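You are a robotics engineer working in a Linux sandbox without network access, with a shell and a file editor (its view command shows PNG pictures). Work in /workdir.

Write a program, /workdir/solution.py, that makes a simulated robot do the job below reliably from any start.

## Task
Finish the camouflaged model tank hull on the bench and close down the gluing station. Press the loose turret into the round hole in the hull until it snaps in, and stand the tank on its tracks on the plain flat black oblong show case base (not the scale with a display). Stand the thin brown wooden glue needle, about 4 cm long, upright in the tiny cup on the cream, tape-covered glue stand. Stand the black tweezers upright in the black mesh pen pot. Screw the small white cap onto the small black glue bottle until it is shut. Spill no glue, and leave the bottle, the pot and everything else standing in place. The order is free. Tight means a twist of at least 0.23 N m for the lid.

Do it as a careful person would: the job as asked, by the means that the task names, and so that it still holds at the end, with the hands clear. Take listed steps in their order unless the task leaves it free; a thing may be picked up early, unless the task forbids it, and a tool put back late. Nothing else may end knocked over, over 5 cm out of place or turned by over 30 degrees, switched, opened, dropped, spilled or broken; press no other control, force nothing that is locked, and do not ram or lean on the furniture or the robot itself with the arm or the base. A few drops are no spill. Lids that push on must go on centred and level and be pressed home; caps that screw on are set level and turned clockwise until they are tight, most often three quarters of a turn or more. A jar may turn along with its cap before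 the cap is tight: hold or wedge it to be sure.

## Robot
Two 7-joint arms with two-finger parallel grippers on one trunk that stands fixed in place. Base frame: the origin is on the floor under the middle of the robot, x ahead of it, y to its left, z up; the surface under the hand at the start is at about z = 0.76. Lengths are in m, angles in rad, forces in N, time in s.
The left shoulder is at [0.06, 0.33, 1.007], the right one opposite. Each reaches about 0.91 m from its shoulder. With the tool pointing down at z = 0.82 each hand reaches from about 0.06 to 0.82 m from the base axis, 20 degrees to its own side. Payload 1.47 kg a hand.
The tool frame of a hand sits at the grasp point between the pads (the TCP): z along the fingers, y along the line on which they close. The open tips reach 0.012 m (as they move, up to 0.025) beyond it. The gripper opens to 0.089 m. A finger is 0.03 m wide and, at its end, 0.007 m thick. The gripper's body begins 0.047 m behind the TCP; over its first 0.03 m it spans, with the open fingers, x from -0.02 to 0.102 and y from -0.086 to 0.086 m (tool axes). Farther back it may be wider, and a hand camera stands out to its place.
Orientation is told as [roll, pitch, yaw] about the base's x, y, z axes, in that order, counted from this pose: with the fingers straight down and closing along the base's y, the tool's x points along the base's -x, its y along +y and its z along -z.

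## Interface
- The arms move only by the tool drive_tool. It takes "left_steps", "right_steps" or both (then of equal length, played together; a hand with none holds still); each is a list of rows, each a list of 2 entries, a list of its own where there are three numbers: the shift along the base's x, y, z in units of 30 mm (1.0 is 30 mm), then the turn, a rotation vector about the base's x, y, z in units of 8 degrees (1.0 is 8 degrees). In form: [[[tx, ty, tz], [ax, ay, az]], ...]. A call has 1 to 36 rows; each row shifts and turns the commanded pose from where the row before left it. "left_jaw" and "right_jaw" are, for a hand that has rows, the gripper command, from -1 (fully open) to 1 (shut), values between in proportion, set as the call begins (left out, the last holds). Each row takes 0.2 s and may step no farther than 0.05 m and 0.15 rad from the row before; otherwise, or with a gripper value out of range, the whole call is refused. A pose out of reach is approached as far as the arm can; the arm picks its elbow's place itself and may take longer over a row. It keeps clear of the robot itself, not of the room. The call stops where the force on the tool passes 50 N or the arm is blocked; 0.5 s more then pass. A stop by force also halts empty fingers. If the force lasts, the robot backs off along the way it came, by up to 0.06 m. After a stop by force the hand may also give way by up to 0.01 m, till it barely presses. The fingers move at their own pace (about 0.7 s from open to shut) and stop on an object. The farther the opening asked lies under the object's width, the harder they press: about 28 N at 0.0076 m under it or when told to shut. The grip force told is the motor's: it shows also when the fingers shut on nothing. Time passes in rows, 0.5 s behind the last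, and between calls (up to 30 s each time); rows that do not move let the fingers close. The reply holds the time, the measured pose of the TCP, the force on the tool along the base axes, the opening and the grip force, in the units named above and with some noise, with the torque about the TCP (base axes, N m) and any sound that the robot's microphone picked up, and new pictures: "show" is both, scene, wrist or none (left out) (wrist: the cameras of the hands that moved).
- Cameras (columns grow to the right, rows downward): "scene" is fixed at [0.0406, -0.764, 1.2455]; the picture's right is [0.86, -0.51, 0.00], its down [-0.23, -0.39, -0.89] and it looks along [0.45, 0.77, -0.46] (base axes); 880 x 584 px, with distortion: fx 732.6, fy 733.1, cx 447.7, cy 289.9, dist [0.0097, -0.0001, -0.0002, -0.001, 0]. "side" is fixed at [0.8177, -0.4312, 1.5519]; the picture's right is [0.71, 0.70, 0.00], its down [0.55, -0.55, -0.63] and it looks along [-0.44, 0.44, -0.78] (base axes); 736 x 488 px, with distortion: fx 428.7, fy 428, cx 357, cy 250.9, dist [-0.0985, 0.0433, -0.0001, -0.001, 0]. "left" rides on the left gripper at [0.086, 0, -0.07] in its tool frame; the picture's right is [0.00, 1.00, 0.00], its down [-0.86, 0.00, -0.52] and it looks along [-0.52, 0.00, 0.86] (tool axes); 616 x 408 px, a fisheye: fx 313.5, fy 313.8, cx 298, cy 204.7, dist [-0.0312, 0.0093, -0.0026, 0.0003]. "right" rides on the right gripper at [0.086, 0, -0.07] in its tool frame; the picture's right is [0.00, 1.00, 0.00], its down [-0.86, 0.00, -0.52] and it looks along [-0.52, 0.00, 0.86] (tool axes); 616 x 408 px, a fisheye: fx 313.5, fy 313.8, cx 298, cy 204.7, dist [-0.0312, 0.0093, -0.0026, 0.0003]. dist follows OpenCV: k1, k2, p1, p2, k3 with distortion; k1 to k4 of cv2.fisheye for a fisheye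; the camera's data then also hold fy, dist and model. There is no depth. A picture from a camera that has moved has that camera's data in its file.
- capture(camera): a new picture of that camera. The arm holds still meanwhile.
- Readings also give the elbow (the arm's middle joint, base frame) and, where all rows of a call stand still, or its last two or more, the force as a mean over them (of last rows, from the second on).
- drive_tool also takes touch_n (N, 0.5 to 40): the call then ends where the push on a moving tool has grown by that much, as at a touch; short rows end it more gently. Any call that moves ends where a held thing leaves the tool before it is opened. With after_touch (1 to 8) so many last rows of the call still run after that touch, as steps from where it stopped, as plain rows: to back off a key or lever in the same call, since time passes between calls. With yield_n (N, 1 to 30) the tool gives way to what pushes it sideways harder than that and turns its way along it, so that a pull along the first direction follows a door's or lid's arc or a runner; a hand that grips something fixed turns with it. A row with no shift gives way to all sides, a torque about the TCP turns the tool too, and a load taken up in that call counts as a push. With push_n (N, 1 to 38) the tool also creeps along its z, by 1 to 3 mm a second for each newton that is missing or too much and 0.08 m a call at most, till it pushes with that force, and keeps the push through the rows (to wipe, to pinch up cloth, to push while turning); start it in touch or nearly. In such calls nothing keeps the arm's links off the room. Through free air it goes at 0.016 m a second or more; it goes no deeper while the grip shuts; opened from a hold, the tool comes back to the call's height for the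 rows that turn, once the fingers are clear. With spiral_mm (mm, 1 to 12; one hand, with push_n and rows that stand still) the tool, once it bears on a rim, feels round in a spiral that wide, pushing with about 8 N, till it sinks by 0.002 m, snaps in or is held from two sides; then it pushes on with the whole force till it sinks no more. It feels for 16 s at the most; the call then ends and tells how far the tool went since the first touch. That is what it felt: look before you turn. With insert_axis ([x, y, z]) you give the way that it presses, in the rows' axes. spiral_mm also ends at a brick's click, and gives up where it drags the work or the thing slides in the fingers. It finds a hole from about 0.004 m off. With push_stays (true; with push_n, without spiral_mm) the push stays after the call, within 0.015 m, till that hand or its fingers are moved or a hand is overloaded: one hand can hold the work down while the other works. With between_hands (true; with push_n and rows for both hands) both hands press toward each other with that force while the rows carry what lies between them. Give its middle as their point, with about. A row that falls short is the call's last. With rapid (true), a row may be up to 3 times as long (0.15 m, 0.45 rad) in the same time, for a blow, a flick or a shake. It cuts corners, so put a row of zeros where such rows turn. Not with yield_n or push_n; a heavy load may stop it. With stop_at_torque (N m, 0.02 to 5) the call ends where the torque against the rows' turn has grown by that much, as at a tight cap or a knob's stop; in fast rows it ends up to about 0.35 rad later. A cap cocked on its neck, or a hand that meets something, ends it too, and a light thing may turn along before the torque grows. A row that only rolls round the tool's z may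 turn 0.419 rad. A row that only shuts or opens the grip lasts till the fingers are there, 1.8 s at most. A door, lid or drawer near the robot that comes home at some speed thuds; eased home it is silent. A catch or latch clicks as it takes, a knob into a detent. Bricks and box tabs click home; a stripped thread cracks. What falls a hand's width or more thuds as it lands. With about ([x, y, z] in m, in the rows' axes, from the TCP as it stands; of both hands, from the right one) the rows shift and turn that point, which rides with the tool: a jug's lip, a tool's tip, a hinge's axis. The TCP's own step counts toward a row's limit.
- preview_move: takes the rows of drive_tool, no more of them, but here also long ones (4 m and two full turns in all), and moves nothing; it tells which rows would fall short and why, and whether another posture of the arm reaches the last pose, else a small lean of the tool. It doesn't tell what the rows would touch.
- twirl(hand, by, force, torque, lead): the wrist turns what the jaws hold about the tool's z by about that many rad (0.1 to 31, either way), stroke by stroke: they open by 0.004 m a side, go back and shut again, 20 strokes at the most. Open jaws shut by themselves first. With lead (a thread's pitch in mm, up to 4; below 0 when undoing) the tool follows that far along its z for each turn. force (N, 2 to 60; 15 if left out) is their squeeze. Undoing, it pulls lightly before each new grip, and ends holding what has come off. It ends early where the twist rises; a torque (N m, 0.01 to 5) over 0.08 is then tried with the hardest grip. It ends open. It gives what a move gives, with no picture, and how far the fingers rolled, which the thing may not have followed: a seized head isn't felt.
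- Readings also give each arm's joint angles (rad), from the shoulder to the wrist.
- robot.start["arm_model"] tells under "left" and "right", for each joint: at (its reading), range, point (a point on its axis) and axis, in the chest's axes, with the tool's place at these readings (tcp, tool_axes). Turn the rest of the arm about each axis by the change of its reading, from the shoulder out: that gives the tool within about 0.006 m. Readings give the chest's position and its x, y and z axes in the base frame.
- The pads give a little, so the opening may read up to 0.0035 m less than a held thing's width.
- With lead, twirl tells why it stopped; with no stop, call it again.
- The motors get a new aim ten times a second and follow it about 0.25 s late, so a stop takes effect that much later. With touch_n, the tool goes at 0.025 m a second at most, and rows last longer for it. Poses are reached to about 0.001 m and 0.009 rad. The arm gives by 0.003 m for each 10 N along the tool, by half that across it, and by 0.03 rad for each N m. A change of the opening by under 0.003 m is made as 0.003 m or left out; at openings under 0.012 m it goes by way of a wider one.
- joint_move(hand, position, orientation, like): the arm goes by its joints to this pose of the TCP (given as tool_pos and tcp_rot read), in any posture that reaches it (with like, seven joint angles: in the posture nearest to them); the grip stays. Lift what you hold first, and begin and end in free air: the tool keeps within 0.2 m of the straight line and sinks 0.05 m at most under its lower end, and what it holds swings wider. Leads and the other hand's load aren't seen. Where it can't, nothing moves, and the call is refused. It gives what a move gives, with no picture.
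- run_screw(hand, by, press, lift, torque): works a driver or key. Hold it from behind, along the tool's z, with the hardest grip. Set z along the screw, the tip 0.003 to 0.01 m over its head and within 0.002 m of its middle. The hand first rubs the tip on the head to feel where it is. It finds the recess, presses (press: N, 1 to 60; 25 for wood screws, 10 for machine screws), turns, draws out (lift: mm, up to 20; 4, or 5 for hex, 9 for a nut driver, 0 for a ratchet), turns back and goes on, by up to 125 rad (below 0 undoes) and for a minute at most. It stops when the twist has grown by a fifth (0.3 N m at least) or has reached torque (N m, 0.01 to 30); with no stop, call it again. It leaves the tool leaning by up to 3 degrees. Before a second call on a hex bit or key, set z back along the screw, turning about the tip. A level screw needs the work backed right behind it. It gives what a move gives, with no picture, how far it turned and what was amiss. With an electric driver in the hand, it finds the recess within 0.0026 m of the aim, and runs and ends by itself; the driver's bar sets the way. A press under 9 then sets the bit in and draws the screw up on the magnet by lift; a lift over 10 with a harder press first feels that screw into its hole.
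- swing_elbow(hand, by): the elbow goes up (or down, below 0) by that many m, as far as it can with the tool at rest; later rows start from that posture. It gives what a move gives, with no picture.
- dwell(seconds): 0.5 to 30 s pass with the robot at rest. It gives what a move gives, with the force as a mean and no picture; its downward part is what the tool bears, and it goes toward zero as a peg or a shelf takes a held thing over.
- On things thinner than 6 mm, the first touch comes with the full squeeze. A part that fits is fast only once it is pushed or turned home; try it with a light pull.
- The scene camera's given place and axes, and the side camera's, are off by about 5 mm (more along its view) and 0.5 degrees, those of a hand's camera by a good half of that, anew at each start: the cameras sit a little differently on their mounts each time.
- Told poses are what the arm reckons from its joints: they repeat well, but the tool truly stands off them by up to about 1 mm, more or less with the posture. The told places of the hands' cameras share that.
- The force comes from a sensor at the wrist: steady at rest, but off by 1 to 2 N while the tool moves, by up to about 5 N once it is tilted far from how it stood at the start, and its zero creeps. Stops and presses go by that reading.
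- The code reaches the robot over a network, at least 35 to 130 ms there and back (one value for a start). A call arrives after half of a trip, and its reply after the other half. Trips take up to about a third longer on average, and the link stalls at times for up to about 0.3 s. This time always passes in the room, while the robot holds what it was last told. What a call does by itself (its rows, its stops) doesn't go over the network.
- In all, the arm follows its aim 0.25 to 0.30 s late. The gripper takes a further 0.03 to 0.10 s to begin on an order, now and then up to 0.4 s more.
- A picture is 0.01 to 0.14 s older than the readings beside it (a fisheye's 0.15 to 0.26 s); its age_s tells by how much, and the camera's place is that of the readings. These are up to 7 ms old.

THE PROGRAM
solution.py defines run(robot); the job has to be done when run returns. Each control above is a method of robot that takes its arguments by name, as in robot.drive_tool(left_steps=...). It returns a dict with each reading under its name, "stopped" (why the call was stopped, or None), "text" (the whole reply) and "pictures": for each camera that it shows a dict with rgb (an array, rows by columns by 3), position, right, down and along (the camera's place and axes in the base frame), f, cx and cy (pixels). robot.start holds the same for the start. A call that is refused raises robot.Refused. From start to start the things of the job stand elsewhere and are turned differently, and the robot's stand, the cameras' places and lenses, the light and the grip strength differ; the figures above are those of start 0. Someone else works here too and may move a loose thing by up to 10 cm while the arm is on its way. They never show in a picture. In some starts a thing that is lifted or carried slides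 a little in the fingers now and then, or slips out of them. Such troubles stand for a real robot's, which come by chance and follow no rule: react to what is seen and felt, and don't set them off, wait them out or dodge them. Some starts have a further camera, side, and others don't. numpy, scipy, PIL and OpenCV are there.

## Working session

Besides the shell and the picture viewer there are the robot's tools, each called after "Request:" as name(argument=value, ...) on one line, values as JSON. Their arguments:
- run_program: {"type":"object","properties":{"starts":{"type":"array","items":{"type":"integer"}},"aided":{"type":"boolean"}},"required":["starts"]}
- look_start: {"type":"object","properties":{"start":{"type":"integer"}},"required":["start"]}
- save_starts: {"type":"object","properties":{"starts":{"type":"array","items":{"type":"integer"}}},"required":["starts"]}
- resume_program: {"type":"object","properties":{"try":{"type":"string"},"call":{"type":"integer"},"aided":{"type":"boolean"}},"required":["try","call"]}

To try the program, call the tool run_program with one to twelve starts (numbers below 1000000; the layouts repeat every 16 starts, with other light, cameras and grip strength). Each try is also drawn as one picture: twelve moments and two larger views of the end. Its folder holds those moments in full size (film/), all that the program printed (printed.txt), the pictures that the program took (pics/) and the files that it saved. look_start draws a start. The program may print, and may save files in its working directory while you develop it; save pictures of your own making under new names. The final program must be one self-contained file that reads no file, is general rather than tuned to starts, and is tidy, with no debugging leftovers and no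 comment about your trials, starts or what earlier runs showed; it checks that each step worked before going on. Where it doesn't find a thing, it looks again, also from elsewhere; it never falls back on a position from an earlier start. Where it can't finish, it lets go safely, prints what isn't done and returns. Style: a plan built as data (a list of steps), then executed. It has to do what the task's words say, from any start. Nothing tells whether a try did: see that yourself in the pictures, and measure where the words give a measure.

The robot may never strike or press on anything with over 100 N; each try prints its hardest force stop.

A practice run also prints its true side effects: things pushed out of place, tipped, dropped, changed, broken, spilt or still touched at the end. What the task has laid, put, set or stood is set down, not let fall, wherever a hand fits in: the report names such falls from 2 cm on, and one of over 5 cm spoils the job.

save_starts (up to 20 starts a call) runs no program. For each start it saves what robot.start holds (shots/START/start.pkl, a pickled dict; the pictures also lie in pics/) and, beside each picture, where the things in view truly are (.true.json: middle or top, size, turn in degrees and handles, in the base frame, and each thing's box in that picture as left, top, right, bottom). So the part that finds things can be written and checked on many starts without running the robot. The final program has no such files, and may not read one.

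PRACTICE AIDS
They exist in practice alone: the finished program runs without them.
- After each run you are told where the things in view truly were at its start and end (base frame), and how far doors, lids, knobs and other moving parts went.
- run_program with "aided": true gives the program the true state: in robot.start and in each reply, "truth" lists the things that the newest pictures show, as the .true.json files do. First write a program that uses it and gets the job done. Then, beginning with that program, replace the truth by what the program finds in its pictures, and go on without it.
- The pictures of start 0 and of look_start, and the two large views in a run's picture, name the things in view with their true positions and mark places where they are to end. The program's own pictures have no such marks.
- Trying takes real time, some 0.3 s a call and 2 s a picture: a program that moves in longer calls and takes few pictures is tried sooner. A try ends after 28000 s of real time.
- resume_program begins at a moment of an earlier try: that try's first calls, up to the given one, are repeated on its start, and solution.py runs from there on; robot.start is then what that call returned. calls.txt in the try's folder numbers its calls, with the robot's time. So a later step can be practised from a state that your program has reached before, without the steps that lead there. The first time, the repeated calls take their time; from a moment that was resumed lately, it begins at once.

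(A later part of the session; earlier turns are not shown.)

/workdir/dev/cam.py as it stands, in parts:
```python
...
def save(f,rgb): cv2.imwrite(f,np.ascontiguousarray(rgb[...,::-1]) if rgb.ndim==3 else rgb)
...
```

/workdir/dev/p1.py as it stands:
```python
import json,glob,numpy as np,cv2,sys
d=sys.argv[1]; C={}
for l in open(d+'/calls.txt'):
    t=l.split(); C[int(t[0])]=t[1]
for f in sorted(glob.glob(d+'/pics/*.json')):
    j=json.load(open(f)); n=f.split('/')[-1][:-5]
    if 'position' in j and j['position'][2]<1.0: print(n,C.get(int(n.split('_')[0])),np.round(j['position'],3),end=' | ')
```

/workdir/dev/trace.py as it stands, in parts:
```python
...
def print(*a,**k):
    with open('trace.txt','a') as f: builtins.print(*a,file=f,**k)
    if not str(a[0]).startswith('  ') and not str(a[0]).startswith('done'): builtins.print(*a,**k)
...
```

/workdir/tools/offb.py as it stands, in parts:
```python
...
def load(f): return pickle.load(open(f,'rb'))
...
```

View /tmp/chk4.png

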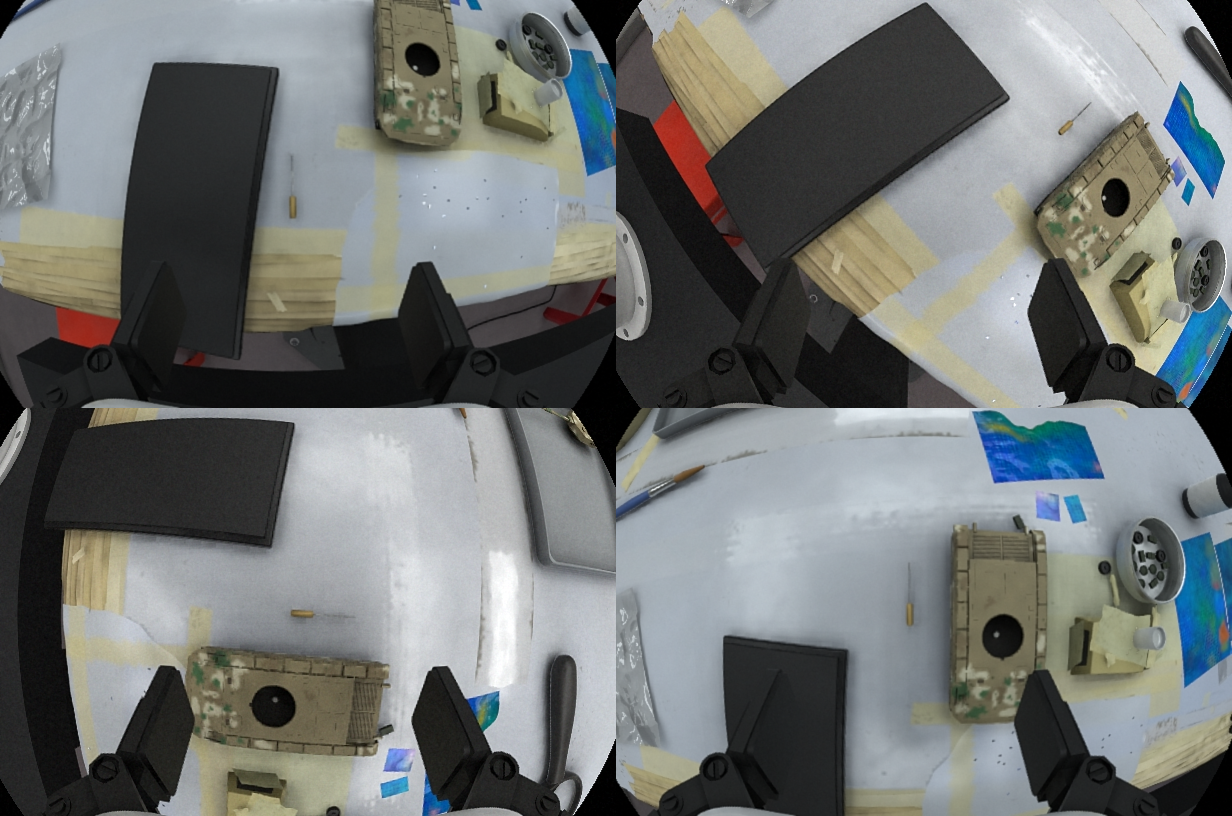

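Request:
run_program(starts=[87,88,89,91,92,94,95,96])

```text
start 87: the program ran to its end; ended at 2994 s after 2132 calls; force stops 0; side effects: wheel tipped; wheel on the floor; wheel was pushed out of place; tweezers is still touched; picture: runs/072_start87/film.png
truly, at the start (base frame, m): model tank hull middle [0.371, 0.128, 0.771], turned 101.0 degrees; case top [0.282, 0.242, 0.772], turned 84.0 degrees; glue needle middle [0.273, 0.125, 0.762], turned -90.0 degrees; glue cup top [0.331, -0.041, 0.779], turned -90.0 degrees; black tweezers middle [0.227, -0.122, 0.764], turned 82.0 degrees; pen pot top [0.626, -0.185, 0.764], turned -172.0 degrees; lens glue bottle middle [0.454, -0.16, 0.796], turned 66.0 degrees; curing box power switch middle [0.495, -0.365, 0.866], turned to 8.0 degrees (shut 8.0, open -8.0); show case middle [0.282, 0.242, 0.766], turned 84.0 degrees; dusting brush middle [0.462, 0.345, 0.765], turned -86.0 degrees; lid middle [0.48, -0.22, 0.768], turned -90.0 degrees; grey turret tray middle [0.585, 0.215, 0.768], turned -90.0 degrees; model stowage box middle [0.405, 0.03, 0.761], turned 20.0 degrees; curing box start button middle [0.495, -0.49, 0.867], slid to -0.0 (shut 0.0, open 0.004); curing box middle [0.55, -0.43, 0.812], turned -90.0 degrees; used foil sheet middle [0.36, -0.212, 0.76], its own corners [[0.309, -0.193, 0.76], [0.323, -0.251, 0.76], [0.41, -0.231, 0.76], [0.397, -0.172, 0.76]], 100% lying open
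truly, at the end (base frame, m): model tank hull middle [0.277, 0.243, 0.783], turned 85.0 degrees; case top [0.282, 0.241, 0.772], turned 84.0 degrees; glue needle middle [0.329, -0.041, 0.795], turned -106.0 degrees; glue cup top [0.331, -0.041, 0.779], turned -90.0 degrees; black tweezers middle [0.132, -0.232, 0.741], turned 132.0 degrees; pen pot top [0.626, -0.185, 0.764], turned -172.0 degrees; lens glue bottle middle [0.458, -0.16, 0.796], turned 60.0 degrees; curing box start button middle [0.495, -0.49, 0.867], slid to -0.0 (shut 0.0, open 0.004); curing box power switch middle [0.495, -0.365, 0.866], turned to 8.0 degrees (shut 8.0, open -8.0); nearly empty bag of model parts middle [0.325, 0.354, 0.765]; model turret middle [0.307, 0.237, 0.796], turned 78.0 degrees; curing box middle [0.55, -0.43, 0.812], turned -90.0 degrees; curing box drawer middle [0.499, -0.43, 0.782], slid to 0.0 (shut 0.0, open 0.15); curing box cord middle [0.367, -0.624, 0.775]; dusting brush middle [0.462, 0.345, 0.765], turned -86.0 degrees; show case middle [0.282, 0.241, 0.766], turned 84.0 degrees
truly, parts that move: curing box power switch turns from 8 (shut) to -8 (open) degrees: 8 at the start, 8 to 8 on the way, 8 at the end; curing box start button slides from 0 (shut) to 4 (open) mm: -0 at the start, -0 to -0 on the way, -0 at the end; zero button slides from 0 (shut) to 4 (open) mm: -0 at the start, -0 to -0 on the way, -0 at the end; count button slides from 0 (shut) to 5 (open) mm: -0 at the start, -0 to -0 on the way, -0 at the end; curing box drawer slides from 0 (shut) to 150 (open) mm: 0 at the start, 0 to 0 on the way, 0 at the end; fume fan switch turns from 8 (shut) to -8 (open) degrees: 8 at the start, 8 to 8 on the way, 8 at the end; fan rotor turns from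 0 (shut) to 360 (open) degrees: 0 at the start, 0 to 0 on the way, 0 at the end; black tweezers leaf turns from 0 (shut) to 2 (open) degrees: -0 at the start, -0 to 0.7 on the way, -0 at the end
done: set the cap on the bottle
done: screw the cap tight
setback, stand the tweezers in the pen pot: the tweezers slipped out of the fingers
setback, stand the tweezers in the pen pot: no filled pot is to be seen
setback, stand the tweezers in the pen pot: nowhere to be seen: tweezers
setback, stand the needle in the glue cup: the needle slipped out of the fingers
setback, stand the needle in the glue cup: no filled cup is to be seen
setback, stand the needle in the glue cup: the needle does not show where the hand would take it
setback, stand the needle in the glue cup: no arm can get there
done: set the turret into the hull
done: press the turret home
setback, stand the tank on the show case base: the tank slipped out of the fingers
setback, stand the tank on the show case base: no tank on its base is to be seen
done: stand the tank on the show case base
setback, stand the tweezers in the pen pot: nowhere to be seen: tweezers
done: stand the needle in the glue cup
setback, stand the tweezers in the pen pot: nowhere to be seen: tweezers
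not done: stand the tweezers in the pen pot

start 88: the program ran to its end; ended at 514 s after 323 calls; force stops 0; side effects: none; picture: runs/072_start88/film.png
truly, at the start (base frame, m): model tank hull middle [0.437, 0.104, 0.771], turned -124.0 degrees; case top [0.38, 0.22, 0.772], turned -90.0 degrees; glue needle middle [0.323, 0.125, 0.762], turned -90.0 degrees; glue cup top [0.381, -0.041, 0.779], turned -90.0 degrees; black tweezers middle [0.297, -0.295, 0.764], turned -30.0 degrees; pen pot top [0.682, -0.25, 0.764], turned -135.0 degrees; lens glue bottle middle [0.539, -0.264, 0.796], turned -6.0 degrees; curing box power switch middle [0.545, -0.365, 0.866], turned to 8.0 degrees (shut 8.0, open -8.0); used foil sheet middle [0.41, -0.212, 0.76], its own corners [[0.359, -0.193, 0.76], [0.373, -0.251, 0.76], [0.46, -0.231, 0.76], [0.447, -0.172, 0.76]], 100% lying open; holographic foil sheet middle [0.395, -0.141, 0.76], its own corners [[0.332, -0.115, 0.76], [0.349, -0.192, 0.765], [0.458, -0.168, 0.76], [0.441, -0.09, 0.76]], 100% lying open; clear backing film middle [0.338, -0.196, 0.76], its own corners [[0.321, -0.174, 0.76], [0.334, -0.223, 0.76], [0.355, -0.217, 0.76], [0.342, -0.169, 0.76]], 100% lying open; lid middle [0.53, -0.22, 0.768], turned -90.0 degrees; model road wheel middle [0.28, -0.216, 0.762], turned 22.0 degrees; black tweezers leaf middle [0.292, -0.287, 0.764], turned to -0.0 degrees (shut 0.0, open 2.0); small parts tin middle [0.43, -0.066, 0.769], turned -90.0 degrees; model road wheel middle [0.266, -0.218, 0.762], turned 50.0 degrees
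truly, at the end (base frame, m): model tank hull middle [0.385, 0.22, 0.783], turned -91.0 degrees; case top [0.38, 0.22, 0.772], turned -90.0 degrees; glue cup top [0.381, -0.041, 0.779], turned -90.0 degrees; black tweezers middle [0.7, -0.269, 0.832], turned 114.0 degrees; pen pot top [0.682, -0.25, 0.764], turned -135.0 degrees; lens glue bottle middle [0.541, -0.265, 0.796], turned -15.0 degrees; curing box start button middle [0.545, -0.49, 0.867], slid to -0.0 (shut 0.0, open 0.004); curing box power switch middle [0.545, -0.365, 0.866], turned to 8.0 degrees (shut 8.0, open -8.0); nearly empty bag of model parts middle [0.375, 0.354, 0.765]; model turret middle [0.355, 0.222, 0.796], turned -92.0 degrees; curing box cord middle [0.417, -0.624, 0.775]; lid middle [0.541, -0.265, 0.829], turned 89.0 degrees; curing box middle [0.6, -0.43, 0.812], turned -90.0 degrees; curing box drawer middle [0.549, -0.43, 0.782], slid to 0.0 (shut 0.0, open 0.15); show case middle [0.38, 0.22, 0.766], turned -90.0 degrees; dusting brush middle [0.512, 0.345, 0.765], turned -86.0 degrees
truly, parts that move: curing box power switch turns from 8 (shut) to -8 (open) degrees: 8 at the start, 8 to 8 on the way, 8 at the end; black tweezers leaf turns from 0 (shut) to 2 (open) degrees: -0 at the start, -0 to 1.9 on the way, -0 at the end; curing box start button slides from 0 (shut) to 4 (open) mm: -0 at the start, -0 to -0 on the way, -0 at the end; zero button slides from 0 (shut) to 4 (open) mm: -0 at the start, -0 to -0 on the way, -0 at the end; count button slides from 0 (shut) to 5 (open) mm: -0 at the start, -0 to -0 on the way, -0 at the end; curing box drawer slides from 0 (shut) to 150 (open) mm: 0 at the start, 0 to 0 on the way, 0 at the end; fume fan switch turns from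 8 (shut) to -8 (open) degrees: 8 at the start, 8 to 8 on the way, 8 at the end; fan rotor turns from 0 (shut) to 360 (open) degrees: 0 at the start, 0 to 0 on the way, 0 at the end
done: set the cap on the bottle
done: screw the cap tight
done: stand the tweezers in the pen pot
done: stand the needle in the glue cup
done: set the turret into the hull
done: press the turret home
done: stand the tank on the show case base

start 89: the program ran to its end; ended at 501 s after 306 calls; force stops 0; side effects: none; picture: runs/072_start89/film.png
truly, at the start (base frame, m): model tank hull middle [0.413, 0.074, 0.771], turned -10.0 degrees; case top [0.38, 0.22, 0.772], turned -90.0 degrees; glue needle middle [0.323, 0.125, 0.762], turned -90.0 degrees; glue cup top [0.381, -0.041, 0.779], turned -90.0 degrees; black tweezers middle [0.321, -0.26, 0.764], turned -177.0 degrees; pen pot top [0.696, -0.252, 0.764], turned -102.0 degrees; lens glue bottle middle [0.555, -0.163, 0.796], turned 74.0 degrees; curing box power switch middle [0.545, -0.365, 0.866], turned to 8.0 degrees (shut 8.0, open -8.0); used foil sheet middle [0.41, -0.212, 0.76], its own corners [[0.359, -0.193, 0.76], [0.373, -0.251, 0.76], [0.46, -0.231, 0.76], [0.447, -0.172, 0.76]], 100% lying open; black tweezers leaf middle [0.329, -0.264, 0.764], turned to -0.0 degrees (shut 0.0, open 2.0); clear backing film middle [0.338, -0.196, 0.76], its own corners [[0.321, -0.174, 0.76], [0.334, -0.223, 0.76], [0.355, -0.217, 0.76], [0.342, -0.169, 0.76]], 100% lying open; holographic foil sheet middle [0.395, -0.141, 0.76], its own corners [[0.332, -0.115, 0.76], [0.349, -0.192, 0.765], [0.458, -0.168, 0.76], [0.441, -0.09, 0.76]], 100% lying open; model stowage box middle [0.455, 0.03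, 0.761], turned 20.0 degrees; lid middle [0.53, -0.22, 0.768], turned -90.0 degrees; foil snippet middle [0.466, 0.008, 0.76], its own corners [[0.458, 0.017, 0.76], [0.456, 0.001, 0.76], [0.474, -0.001, 0.76], [0.476, 0.015, 0.76]], 100% lying open; model road wheel middle [0.28, -0.216, 0.762], turned 22.0 degrees
truly, at the end (base frame, m): model tank hull middle [0.386, 0.219, 0.783], turned -95.0 degrees; case top [0.38, 0.22, 0.772], turned -90.0 degrees; glue needle middle [0.379, -0.042, 0.795], turned -83.0 degrees; glue cup top [0.381, -0.041, 0.779], turned -90.0 degrees; black tweezers middle [0.721, -0.251, 0.832], turned 180.0 degrees; pen pot top [0.696, -0.252, 0.764], turned -102.0 degrees; lens glue bottle middle [0.559, -0.162, 0.796], turned 63.0 degrees; curing box start button middle [0.545, -0.49, 0.867], slid to -0.0 (shut 0.0, open 0.004); curing box power switch middle [0.545, -0.365, 0.866], turned to 8.0 degrees (shut 8.0, open -8.0); nearly empty bag of model parts middle [0.375, 0.354, 0.765]; model turret middle [0.355, 0.22, 0.796], turned -91.0 degrees; curing box cord middle [0.417, -0.624, 0.775]; curing box middle [0.6, -0.43, 0.812], turned -90.0 degrees; curing box drawer middle [0.549, -0.43, 0.782], slid to 0.0 (shut 0.0, open 0.15); model road wheel middle [0.266, -0.218, 0.762], turned 50.0 degrees; model road wheel middle [0.28, -0.216, 0.762], turned 22.0 degrees
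truly, parts that move: curing box power switch turns from 8 (shut) to -8 (open) degrees: 8 at the start, 8 to 8 on the way, 8 at the end; black tweezers leaf turns from 0 (shut) to 2 (open) degrees: -0 at the start, -0 to -0 on the way, -0 at the end; curing box start button slides from 0 (shut) to 4 (open) mm: -0 at the start, -0 to -0 on the way, -0 at the end; zero button slides from 0 (shut) to 4 (open) mm: -0 at the start, -0 to -0 on the way, -0 at the end; count button slides from 0 (shut) to 5 (open) mm: -0 at the start, -0 to -0 on the way, -0 at the end; curing box drawer slides from 0 (shut) to 150 (open) mm: 0 at the start, 0 to 0 on the way, 0 at the end; fume fan switch turns from 8 (shut) to -8 (open) degrees: 8 at the start, 8 to 8 on the way, 8 at the end; fan rotor turns from 0 (shut) to 360 (open) degrees: 0 at the start, 0 to 0 on the way, 0 at the end
done: set the cap on the bottle
done: screw the cap tight
done: stand the tweezers in the pen pot
done: stand the needle in the glue cup
done: set the turret into the hull
done: press the turret home
done: stand the tank on the show case base

start 91: the program ran to its end; ended at 541 s after 311 calls; force stops 0; side effects: none; picture: runs/072_start91/film.png
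truly, at the start (base frame, m): model tank hull middle [0.33, 0.09, 0.771], turned 14.0 degrees; case top [0.254, 0.244, 0.772], turned -95.0 degrees; glue needle middle [0.273, 0.125, 0.762], turned -90.0 degrees; glue cup top [0.331, -0.041, 0.779], turned -90.0 degrees; black tweezers middle [0.242, -0.299, 0.764], turned -58.0 degrees; pen pot top [0.637, -0.231, 0.764], turned 59.0 degrees; lens glue bottle middle [0.25, -0.127, 0.796], turned 81.0 degrees; curing box power switch middle [0.495, -0.365, 0.866], turned to 8.0 degrees (shut 8.0, open -8.0); foil snippet middle [0.416, 0.008, 0.76], its own corners [[0.408, 0.017, 0.76], [0.406, 0.001, 0.76], [0.424, -0.001, 0.76], [0.426, 0.015, 0.76]], 100% lying open; foil snippet middle [0.415, -0.012, 0.76], its own corners [[0.405, -0.008, 0.76], [0.407, -0.02, 0.76], [0.425, -0.016, 0.76], [0.423, -0.004, 0.76]], 100% lying open; lid middle [0.48, -0.22, 0.768], turned -90.0 degrees; model road wheel middle [0.376, -0.027, 0.762], turned -69.0 degrees; foil offcut middle [0.458, 0.001, 0.76], its own corners [[0.43, 0.041, 0.76], [0.439, -0.043, 0.76], [0.483, -0.039, 0.76], [0.485, 0.047, 0.76]], 100% lying open; taped glue stand middle [0.327, -0.039, 0.779], turned -97.0 degrees; rolled tape scrap middle [0.362, -0.034, 0.762], turned 7.0 degrees; curing box start button middle [0.495, -0.49, 0.867], slid to -0.0 (shut 0.0, open 0.004)
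truly, at the end (base frame, m): model tank hull middle [0.258, 0.245, 0.783], turned -96.0 degrees; case top [0.254, 0.244, 0.772], turned -95.0 degrees; glue cup top [0.331, -0.041, 0.779], turned -90.0 degrees; black tweezers middle [0.649, -0.207, 0.833], turned -120.0 degrees; pen pot top [0.637, -0.231, 0.764], turned 59.0 degrees; lens glue bottle middle [0.252, -0.124, 0.796], turned 75.0 degrees; curing box start button middle [0.495, -0.49, 0.867], slid to -0.0 (shut 0.0, open 0.004); curing box power switch middle [0.495, -0.365, 0.866], turned to 8.0 degrees (shut 8.0, open -8.0); nearly empty bag of model parts middle [0.325, 0.354, 0.765]; model turret middle [0.228, 0.248, 0.796], turned -96.0 degrees; curing box middle [0.55, -0.43, 0.812], turned -90.0 degrees; curing box drawer middle [0.499, -0.43, 0.782], slid to 0.0 (shut 0.0, open 0.15); curing box cord middle [0.367, -0.624, 0.775]; dusting brush middle [0.462, 0.345, 0.765], turned -86.0 degrees; show case middle [0.254, 0.244, 0.766], turned -95.0 degrees; inspection card middle [0.49, 0.52, 0.76], turned -97.0 degrees
truly, parts that move: curing box power switch turns from 8 (shut) to -8 (open) degrees: 8 at the start, 8 to 8 on the way, 8 at the end; curing box start button slides from 0 (shut) to 4 (open) mm: -0 at the start, -0 to -0 on the way, -0 at the end; zero button slides from 0 (shut) to 4 (open) mm: -0 at the start, -0 to -0 on the way, -0 at the end; count button slides from 0 (shut) to 5 (open) mm: -0 at the start, -0 to -0 on the way, -0 at the end; black tweezers leaf turns from 0 (shut) to 2 (open) degrees: -0 at the start, -0 to -0 on the way, -0 at the end; curing box drawer slides from 0 (shut) to 150 (open) mm: 0 at the start, 0 to 0 on the way, 0 at the end; fume fan switch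 turns from 8 (shut) to -8 (open) degrees: 8 at the start, 8 to 8 on the way, 8 at the end; fan rotor turns from 0 (shut) to 360 (open) degrees: 0 at the start, 0 to 0 on the way, 0 at the end
done: set the cap on the bottle
done: screw the cap tight
done: stand the tweezers in the pen pot
done: stand the needle in the glue cup
done: set the turret into the hull
done: press the turret home
done: stand the tank on the show case base

start 92: the program ran to its end; ended at 516 s after 316 calls; force stops 0; side effects: none; picture: runs/072_start92/film.png
truly, at the start (base frame, m): model tank hull middle [0.346, 0.051, 0.771], turned -95.0 degrees; case top [0.35, 0.203, 0.772], turned -178.0 degrees; glue needle middle [0.273, 0.125, 0.762], turned -90.0 degrees; glue cup top [0.331, -0.041, 0.779], turned -90.0 degrees; black tweezers middle [0.225, -0.147, 0.764], turned 126.0 degrees; pen pot top [0.636, -0.247, 0.764], turned -118.0 degrees; lens glue bottle middle [0.615, -0.161, 0.796], turned 134.0 degrees; curing box power switch middle [0.495, -0.365, 0.866], turned to 8.0 degrees (shut 8.0, open -8.0); used foil sheet middle [0.36, -0.212, 0.76], its own corners [[0.309, -0.193, 0.76], [0.323, -0.251, 0.76], [0.41, -0.231, 0.76], [0.397, -0.172, 0.76]], 100% lying open; lid middle [0.48, -0.22, 0.768], turned -90.0 degrees; holographic foil sheet middle [0.345, -0.141, 0.76], its own corners [[0.282, -0.115, 0.76], [0.299, -0.192, 0.765], [0.408, -0.168, 0.76], [0.391, -0.09, 0.76]], 100% lying open; clear backing film middle [0.288, -0.196, 0.76], its own corners [[0.271, -0.174, 0.76], [0.284, -0.223, 0.76], [0.305, -0.217, 0.76], [0.292, -0.169, 0.76]], 100% lying open; curing box start button middle [0.495, -0.49, 0.867], slid to -0.0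 (shut 0.0, open 0.004); show case middle [0.35, 0.203, 0.766], turned -178.0 degrees; model road wheel middle [0.384, -0.08, 0.766], turned 83.0 degrees; curing box middle [0.55, -0.43, 0.812], turned -90.0 degrees
truly, at the end (base frame, m): model tank hull middle [0.352, 0.198, 0.783], turned -179.0 degrees; case top [0.35, 0.203, 0.772], turned -178.0 degrees; glue needle middle [0.329, -0.043, 0.795], turned -96.0 degrees; glue cup top [0.331, -0.041, 0.779], turned -90.0 degrees; black tweezers middle [0.651, -0.268, 0.832], turned 118.0 degrees; pen pot top [0.636, -0.247, 0.764], turned -118.0 degrees; lens glue bottle middle [0.617, -0.161, 0.796], turned 127.0 degrees; curing box start button middle [0.495, -0.49, 0.867], slid to -0.0 (shut 0.0, open 0.004); curing box power switch middle [0.495, -0.365, 0.866], turned to 8.0 degrees (shut 8.0, open -8.0); nearly empty bag of model parts middle [0.325, 0.354, 0.765]; curing box middle [0.55, -0.43, 0.812], turned -90.0 degrees; curing box drawer middle [0.499, -0.43, 0.782], slid to 0.0 (shut 0.0, open 0.15); curing box cord middle [0.367, -0.624, 0.775]; model turret middle [0.352, 0.228, 0.796], turned -179.0 degrees; dusting brush middle [0.462, 0.345, 0.765], turned -86.0 degrees; inspection card middle [0.49, 0.52, 0.76], turned -97.0 degrees
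truly, parts that move: curing box power switch turns from 8 (shut) to -8 (open) degrees: 8 at the start, 8 to 8 on the way, 8 at the end; curing box start button slides from 0 (shut) to 4 (open) mm: -0 at the start, -0 to -0 on the way, -0 at the end; zero button slides from 0 (shut) to 4 (open) mm: -0 at the start, -0 to -0 on the way, -0 at the end; count button slides from 0 (shut) to 5 (open) mm: -0 at the start, -0 to -0 on the way, -0 at the end; curing box drawer slides from 0 (shut) to 150 (open) mm: 0 at the start, 0 to 0 on the way, 0 at the end; fume fan switch turns from 8 (shut) to -8 (open) degrees: 8 at the start, 8 to 8 on the way, 8 at the end; fan rotor turns from 0 (shut) to 360 (open) degrees: 0 at the start, 0 to 0 on the way, 0 at the end; black tweezers leaf turns from 0 (shut) to 2 (open) degrees: -0 at the start, -0 to -0 on the way, -0 at the end
done: set the cap on the bottle
done: screw the cap tight
done: stand the tweezers in the pen pot
done: stand the needle in the glue cup
done: set the turret into the hull
done: press the turret home
done: stand the tank on the show case base

start 94: the program ran to its end; ended at 568 s after 341 calls; force stops 0; side effects: none; picture: runs/072_start94/film.png
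truly, at the start (base frame, m): model tank hull middle [0.43, 0.169, 0.771], turned 161.0 degrees; case top [0.256, 0.253, 0.773], turned -64.0 degrees; glue needle middle [0.273, 0.175, 0.762], turned -90.0 degrees; glue cup top [0.331, 0.009, 0.779], turned -90.0 degrees; black tweezers middle [0.201, -0.209, 0.764], turned -85.0 degrees; pen pot top [0.583, -0.211, 0.764], turned 180.0 degrees; lens glue bottle middle [0.413, -0.244, 0.796], turned 124.0 degrees; curing box power switch middle [0.495, -0.315, 0.866], turned to 8.0 degrees (shut 8.0, open -8.0); lid middle [0.48, -0.17, 0.768], turned -90.0 degrees; pen pot middle [0.583, -0.211, 0.809], turned 180.0 degrees; used foil sheet middle [0.36, -0.162, 0.76], its own corners [[0.309, -0.143, 0.76], [0.323, -0.201, 0.76], [0.41, -0.181, 0.76], [0.397, -0.122, 0.76]], 100% lying open; holographic foil sheet middle [0.345, -0.091, 0.76], its own corners [[0.282, -0.065, 0.76], [0.299, -0.142, 0.765], [0.408, -0.118, 0.76], [0.391, -0.04, 0.76]], 100% lying open; model road wheel middle [0.384, -0.03, 0.766], turned 83.0 degrees; small parts tin middle [0.38, -0.016, 0.769], turned -90.0 degrees; model road wheel middle [0.396, -0.008, 0.766], turned 87.0 degrees; model stowage box middle [0.365, -0.019, 0.766], turned -61.0 degrees
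truly, at the end (base frame, m): model tank hull middle [0.254, 0.253, 0.784], turned 114.0 degrees; case top [0.256, 0.253, 0.773], turned -64.0 degrees; glue needle middle [0.329, 0.008, 0.794], turned -79.0 degrees; glue cup top [0.331, 0.009, 0.779], turned -90.0 degrees; black tweezers middle [0.587, -0.237, 0.832], turned 88.0 degrees; pen pot top [0.583, -0.211, 0.764], turned 180.0 degrees; lens glue bottle middle [0.416, -0.242, 0.796], turned 116.0 degrees; curing box start button middle [0.495, -0.44, 0.867], slid to -0.0 (shut 0.0, open 0.004); curing box power switch middle [0.495, -0.315, 0.866], turned to 8.0 degrees (shut 8.0, open -8.0); nearly empty bag of model parts middle [0.325, 0.404, 0.765]; lid middle [0.416, -0.242, 0.829], turned 33.0 degrees; model turret middle [0.281, 0.266, 0.797], turned 114.0 degrees; curing box cord middle [0.367, -0.574, 0.775]; curing box middle [0.55, -0.38, 0.812], turned -90.0 degrees; dusting brush middle [0.462, 0.395, 0.765], turned -86.0 degrees; curing box drawer middle [0.499, -0.38, 0.782], slid to 0.0 (shut 0.0, open 0.15)
truly, parts that move: curing box power switch turns from 8 (shut) to -8 (open) degrees: 8 at the start, 8 to 8 on the way, 8 at the end; curing box start button slides from 0 (shut) to 4 (open) mm: -0 at the start, -0 to -0 on the way, -0 at the end; zero button slides from 0 (shut) to 4 (open) mm: -0 at the start, -0 to -0 on the way, -0 at the end; count button slides from 0 (shut) to 5 (open) mm: -0 at the start, -0 to -0 on the way, -0 at the end; curing box drawer slides from 0 (shut) to 150 (open) mm: 0 at the start, 0 to 0 on the way, 0 at the end; fume fan switch turns from 8 (shut) to -8 (open) degrees: 8 at the start, 8 to 8 on the way, 8 at the end; black tweezers leaf turns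 from 0 (shut) to 2 (open) degrees: -0 at the start, -0 to 1.7 on the way, -0 at the end; fan rotor turns from 0 (shut) to 360 (open) degrees: 0 at the start, 0 to 0 on the way, 0 at the end
done: set the cap on the bottle
done: screw the cap tight
done: stand the tweezers in the pen pot
done: stand the needle in the glue cup
done: set the turret into the hull
done: press the turret home
done: stand the tank on the show case base

start 95: the program ran to its end; ended at 743 s after 451 calls; force stops 0; side effects: none; picture: runs/072_start95/film.png
truly, at the start (base frame, m): model tank hull middle [0.426, 0.087, 0.771], turned -79.0 degrees; case top [0.28, 0.229, 0.772], turned 91.0 degrees; glue needle middle [0.273, 0.125, 0.762], turned -90.0 degrees; glue cup top [0.331, -0.041, 0.779], turned -90.0 degrees; black tweezers middle [0.278, -0.301, 0.764], turned -85.0 degrees; pen pot top [0.552, -0.252, 0.764], turned 14.0 degrees; lens glue bottle middle [0.396, -0.309, 0.796], turned -72.0 degrees; curing box power switch middle [0.495, -0.365, 0.866], turned to 8.0 degrees (shut 8.0, open -8.0); model stowage box middle [0.405, 0.03, 0.761], turned 20.0 degrees; foil snippet middle [0.416, 0.008, 0.76], its own corners [[0.408, 0.017, 0.76], [0.406, 0.001, 0.76], [0.424, -0.001, 0.76], [0.426, 0.015, 0.76]], 100% lying open; foil offcut middle [0.458, 0.001, 0.76], its own corners [[0.43, 0.041, 0.76], [0.439, -0.043, 0.76], [0.483, -0.039, 0.76], [0.485, 0.047, 0.76]], 100% lying open; foil snippet middle [0.415, -0.012, 0.76], its own corners [[0.405, -0.008, 0.76], [0.407, -0.02, 0.76], [0.425, -0.016, 0.76], [0.423, -0.004, 0.76]], 100% lying open; model road wheel middle [0.376, -0.027, 0.762], turned -69.0 degrees; grey turret tray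 middle [0.585, 0.215, 0.768], turned -90.0 degrees; rolled tape scrap middle [0.362, -0.034, 0.762], turned 7.0 degrees; model road wheel middle [0.396, -0.058, 0.766], turned 87.0 degrees
truly, at the end (base frame, m): model tank hull middle [0.285, 0.228, 0.783], turned -90.0 degrees; case top [0.281, 0.229, 0.772], turned 92.0 degrees; glue needle middle [0.33, -0.043, 0.794], turned 121.0 degrees; glue cup top [0.331, -0.041, 0.779], turned -90.0 degrees; black tweezers middle [0.575, -0.239, 0.833], turned -150.0 degrees; pen pot top [0.552, -0.252, 0.764], turned 14.0 degrees; lens glue bottle middle [0.4, -0.309, 0.796], turned -78.0 degrees; curing box start button middle [0.495, -0.49, 0.867], slid to -0.0 (shut 0.0, open 0.004); curing box power switch middle [0.495, -0.365, 0.866], turned to 8.0 degrees (shut 8.0, open -8.0); lid middle [0.4, -0.309, 0.829], turned 4.0 degrees; nearly empty bag of model parts middle [0.325, 0.354, 0.765]; curing box middle [0.55, -0.43, 0.812], turned -90.0 degrees; model turret middle [0.254, 0.229, 0.796], turned -91.0 degrees; curing box drawer middle [0.499, -0.43, 0.782], slid to 0.0 (shut 0.0, open 0.15); curing box cord middle [0.367, -0.624, 0.775]; dusting brush middle [0.462, 0.345, 0.765], turned -86.0 degrees
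truly, parts that move: curing box power switch turns from 8 (shut) to -8 (open) degrees: 8 at the start, 8 to 8 on the way, 8 at the end; curing box start button slides from 0 (shut) to 4 (open) mm: -0 at the start, -0 to -0 on the way, -0 at the end; zero button slides from 0 (shut) to 4 (open) mm: -0 at the start, -0 to -0 on the way, -0 at the end; count button slides from 0 (shut) to 5 (open) mm: -0 at the start, -0 to -0 on the way, -0 at the end; black tweezers leaf turns from 0 (shut) to 2 (open) degrees: -0 at the start, -0 to -0 on the way, -0 at the end; curing box drawer slides from 0 (shut) to 150 (open) mm: 0 at the start, 0 to 0 on the way, 0 at the end; fan rotor turns from 0 (shut) to 360 (open) degrees: 0 at the start, 0 to 0 on the way, 0 at the end; bench scale tare button slides from 0 (shut) to 2 (open) mm: -0 at the start, -0 to -0 on the way, -0 at the end
setback, set the cap on the bottle: no arm can get there
done: set the cap on the bottle
done: screw the cap tight
done: stand the tweezers in the pen pot
setback, stand the needle in the glue cup: the needle slipped out of the fingers
setback, stand the needle in the glue cup: no filled cup is to be seen
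done: stand the needle in the glue cup
done: set the turret into the hull
done: press the turret home
done: stand the tank on the show case base

start 96: the program ran to its end; ended at 490 s after 296 calls; force stops 0; side effects: none; picture: runs/072_start96/film.png
truly, at the start (base frame, m): model tank hull middle [0.368, 0.074, 0.771], turned -106.0 degrees; case top [0.316, 0.19, 0.772], turned -86.0 degrees; glue needle middle [0.273, 0.125, 0.762], turned -90.0 degrees; glue cup top [0.331, -0.041, 0.779], turned -90.0 degrees; black tweezers middle [0.264, -0.289, 0.764], turned -65.0 degrees; pen pot top [0.62, -0.237, 0.764], turned 113.0 degrees; lens glue bottle middle [0.664, -0.089, 0.796], turned 116.0 degrees; show case middle [0.316, 0.19, 0.766], turned -86.0 degrees; curing box power switch middle [0.495, -0.365, 0.866], turned to 8.0 degrees (shut 8.0, open -8.0); model stowage box middle [0.405, 0.03, 0.761], turned 20.0 degrees; holographic foil sheet middle [0.345, -0.141, 0.76], its own corners [[0.282, -0.114, 0.76], [0.299, -0.192, 0.765], [0.408, -0.168, 0.76], [0.391, -0.09, 0.76]], 100% lying open; used foil sheet middle [0.36, -0.212, 0.76], its own corners [[0.309, -0.193, 0.76], [0.323, -0.251, 0.76], [0.41, -0.231, 0.76], [0.397, -0.172, 0.76]], 100% lying open; clear backing film middle [0.288, -0.196, 0.76], its own corners [[0.271, -0.174, 0.76], [0.284, -0.223, 0.76], [0.305, -0.217, 0.76], [0.292, -0.169, 0.76]], 100% lying open; model road wheel middle [0.384, -0.08, 0.766], turned 83.0 degrees; foil snippet middle [0.416, 0.008, 0.76], its own corners [[0.408, 0.017, 0.76], [0.406, 0.001, 0.76], [0.424, -0.001, 0.76], [0.426, 0.015, 0.76]], 100% lying open; model stowage box middle [0.365, -0.069, 0.766],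 turned -61.0 degrees
truly, at the end (base frame, m): model tank hull middle [0.32, 0.192, 0.783], turned -88.0 degrees; case top [0.316, 0.19, 0.772], turned -86.0 degrees; glue needle middle [0.329, -0.04, 0.795], turned -83.0 degrees; glue cup top [0.331, -0.041, 0.779], turned -90.0 degrees; black tweezers middle [0.604, -0.216, 0.833], turned -62.0 degrees; pen pot top [0.62, -0.237, 0.764], turned 113.0 degrees; lens glue bottle middle [0.667, -0.088, 0.796], turned 108.0 degrees; curing box start button middle [0.495, -0.49, 0.867], slid to -0.0 (shut 0.0, open 0.004); curing box power switch middle [0.495, -0.365, 0.866], turned to 8.0 degrees (shut 8.0, open -8.0); nearly empty bag of model parts middle [0.325, 0.354, 0.765]; curing box middle [0.55, -0.43, 0.812], turned -90.0 degrees; curing box drawer middle [0.499, -0.43, 0.782], slid to 0.0 (shut 0.0, open 0.15); curing box cord middle [0.367, -0.623, 0.775]; dusting brush middle [0.462, 0.345, 0.765], turned -86.0 degrees; model turret middle [0.289, 0.191, 0.796], turned -87.0 degrees; inspection card middle [0.49, 0.52, 0.76], turned -97.0 degrees
truly, parts that move: curing box power switch turns from 8 (shut) to -8 (open) degrees: 8 at the start, 8 to 8 on the way, 8 at the end; curing box start button slides from 0 (shut) to 4 (open) mm: -0 at the start, -0 to -0 on the way, -0 at the end; zero button slides from 0 (shut) to 4 (open) mm: -0 at the start, -0 to -0 on the way, -0 at the end; count button slides from 0 (shut) to 5 (open) mm: -0 at the start, -0 to -0 on the way, -0 at the end; black tweezers leaf turns from 0 (shut) to 2 (open) degrees: -0 at the start, -0 to -0 on the way, -0 at the end; curing box drawer slides from 0 (shut) to 150 (open) mm: 0 at the start, 0 to 0 on the way, 0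 at the end; fume fan switch turns from 8 (shut) to -8 (open) degrees: 8 at the start, 8 to 8 on the way, 8 at the end; fan rotor turns from 0 (shut) to 360 (open) degrees: 0 at the start, 0 to 0 on the way, 0 at the end
done: set the cap on the bottle
done: screw the cap tight
done: stand the tweezers in the pen pot
done: stand the needle in the glue cup
done: set the turret into the hull
done: press the turret home
done: stand the tank on the show case base
```

```bash
cd /workdir; python3 - <<'E'
from PIL import Image
import glob,json,numpy as np
W=Image.new('RGB',(1760,1100))
for k,(s,P) in enumerate(((88,(0.383,-0.041)),(91,(0.333,-0.041)))):
    run=f'runs/072_start{s}'
    c=[f for f in sorted(glob.glob(run+'/pics/*.json')) if np.hypot(*np.subtract(json.load(open(f))['position'][:2],P))<0.01]
    print(c)
    im=Image.open(c[-1][:-4]+'png').convert('RGB').crop((198,142,398,267)).resize((880,550),Image.LANCZOS); W.paste(im,(880*k,0))
    f=sorted(glob.glob(run+'/film/11_*.png'))[0]; W.paste(Image.open(f).convert('RGB').resize((880,550)),(880*k,550))
W.save('/tmp/chk5.png')
E
python3 dev/p1.py runs/072_start87 | cut -c1-1500; ls runs/072_start87/film; sed -n 128,185p runs/072_start87/calls.txt | awk '{printf "%s:%s:%s ",$1,$2,substr($4,1,5)}'
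```

```text
['runs/072_start88/pics/227_right.json', 'runs/072_start88/pics/247_right.json']
['runs/072_start91/pics/222_right.json', 'runs/072_start91/pics/242_right.json']
060_right 96.9 [ 0.484 -0.221  0.96 ] | 068_right 114.4 [ 0.454 -0.16   0.93 ] | 073_right 126.0 [ 0.482 -0.22   0.955] | 099_right 176.3 [ 0.458 -0.159  0.989] | 1026_left 1446.5 [0.305 0.13  0.93 ] | 1032_right 1459.4 [0.304 0.128 0.93 ] | 1039_left 1470.6 [0.306 0.13  0.93 ] | 1047_right 1483.2 [0.306 0.129 0.93 ] | 1053_left 1492.8 [0.305 0.128 0.93 ] | 1060_right 1505.1 [0.307 0.129 0.93 ] | 1066_left 1514.3 [0.305 0.13  0.929] | 1073_right 1522.4 [0.306 0.129 0.93 ] | 1080_left 1532.2 [0.304 0.13  0.929] | 1086_left 1545.0 [0.304 0.13  0.929] | 1096_right 1560.2 [ 0.334 -0.04   0.948] | 1105_right 1581.3 [0.304 0.129 0.93 ] | 110_left 191.0 [ 0.457 -0.159  0.979] | 1114_left 1592.5 [0.304 0.13  0.929] | 1124_right 1607.4 [0.304 0.128 0.931] | 1133_left 1621.7 [0.304 0.13  0.928] | 1140_left 1630.0 [0.611 0.267 0.934] | 1149_left 1643.4 [0.373 0.128 0.93 ] | 1156_left 1656.6 [0.611 0.268 0.934] | 1175_left 1685.0 [0.373 0.129 0.943] | 1183_left 1698.6 [0.374 0.128 0.93 ] | 1206_left 1730.4 [0.374 0.13  0.945] | 1212_left 1735.6 [0.373 0.132 0.93 ] | 1220_right 1744.7 [0.283 0.242 0.93 ] | 1224_right 1748.8 [0.376 0.13  0.929] | 1241_left 1772.8 [0.282 0.244 0.956] | 1249_left 1787.5 [0.282 0.243 0.956] | 1260_left 1808.1 [0.282 0.243 0.956] | 1318_left 1883.6 [0.295 0.23  0.93 ] | 1327_left 1894.2 [0.282 0.243 0.93 ] | 1331_left 1899.4 [0.296 0.232 0.93 ] | 1354_left 1935.4 [0.282 0.242 0.956] | 1362_left 1946.2 [0.282 0.243 0.957] | 1368_left 1951.1 [0.46  0.352 0.93 ] 
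00_0s.png
01_50s.png
02_161s.png
03_257s.png
04_494s.png
05_758s.png
06_1046s.png
07_1288s.png
08_1763s.png
09_2166s.png
10_2806s.png
11_2994s.png
128:216.9:drive 129:217.2:previ 130:220.8:drive 131:221.9:dwell 132:221.9:captu 133:222.3:previ 134:225.9:drive 135:226.9:previ 136:231.5:drive 137:232.6:dwell 138:232.6:captu 139:235.3:drive 140:236.8:joint 141:239.0:joint 142:240.3:joint 143:242.7:drive 144:243.8:dwell 145:243.8:captu 146:245.4:drive 147:247.1:drive 148:251.7:drive 149:252.4:drive 150:253.4:drive 151:253.7:previ 152:255.8:drive 153:256.8:drive 154:257.8:drive 155:258.0:previ 156:262.4:drive 157:263.8:drive 158:264.1:previ 159:267.6:drive 160:268.7:dwell 161:268.8:captu 162:269.0:previ 163:272.6:drive 164:272.9:previ 165:276.6:drive 166:277.4:drive 167:278.5:dwell 168:278.5:captu 169:278.8:previ 170:282.4:drive 171:282.7:previ 172:286.7:drive 173:287.8:dwell 174:287.8:captu 175:288.1:previ 176:291.7:drive 177:291.8:previ 178:294.2:drive 179:295.3:dwell 180:295.3:captu 181:295.5:previ 182:297.9:drive 183:298.9:dwell 184:299.0:captu 185:299.1:previ 
```

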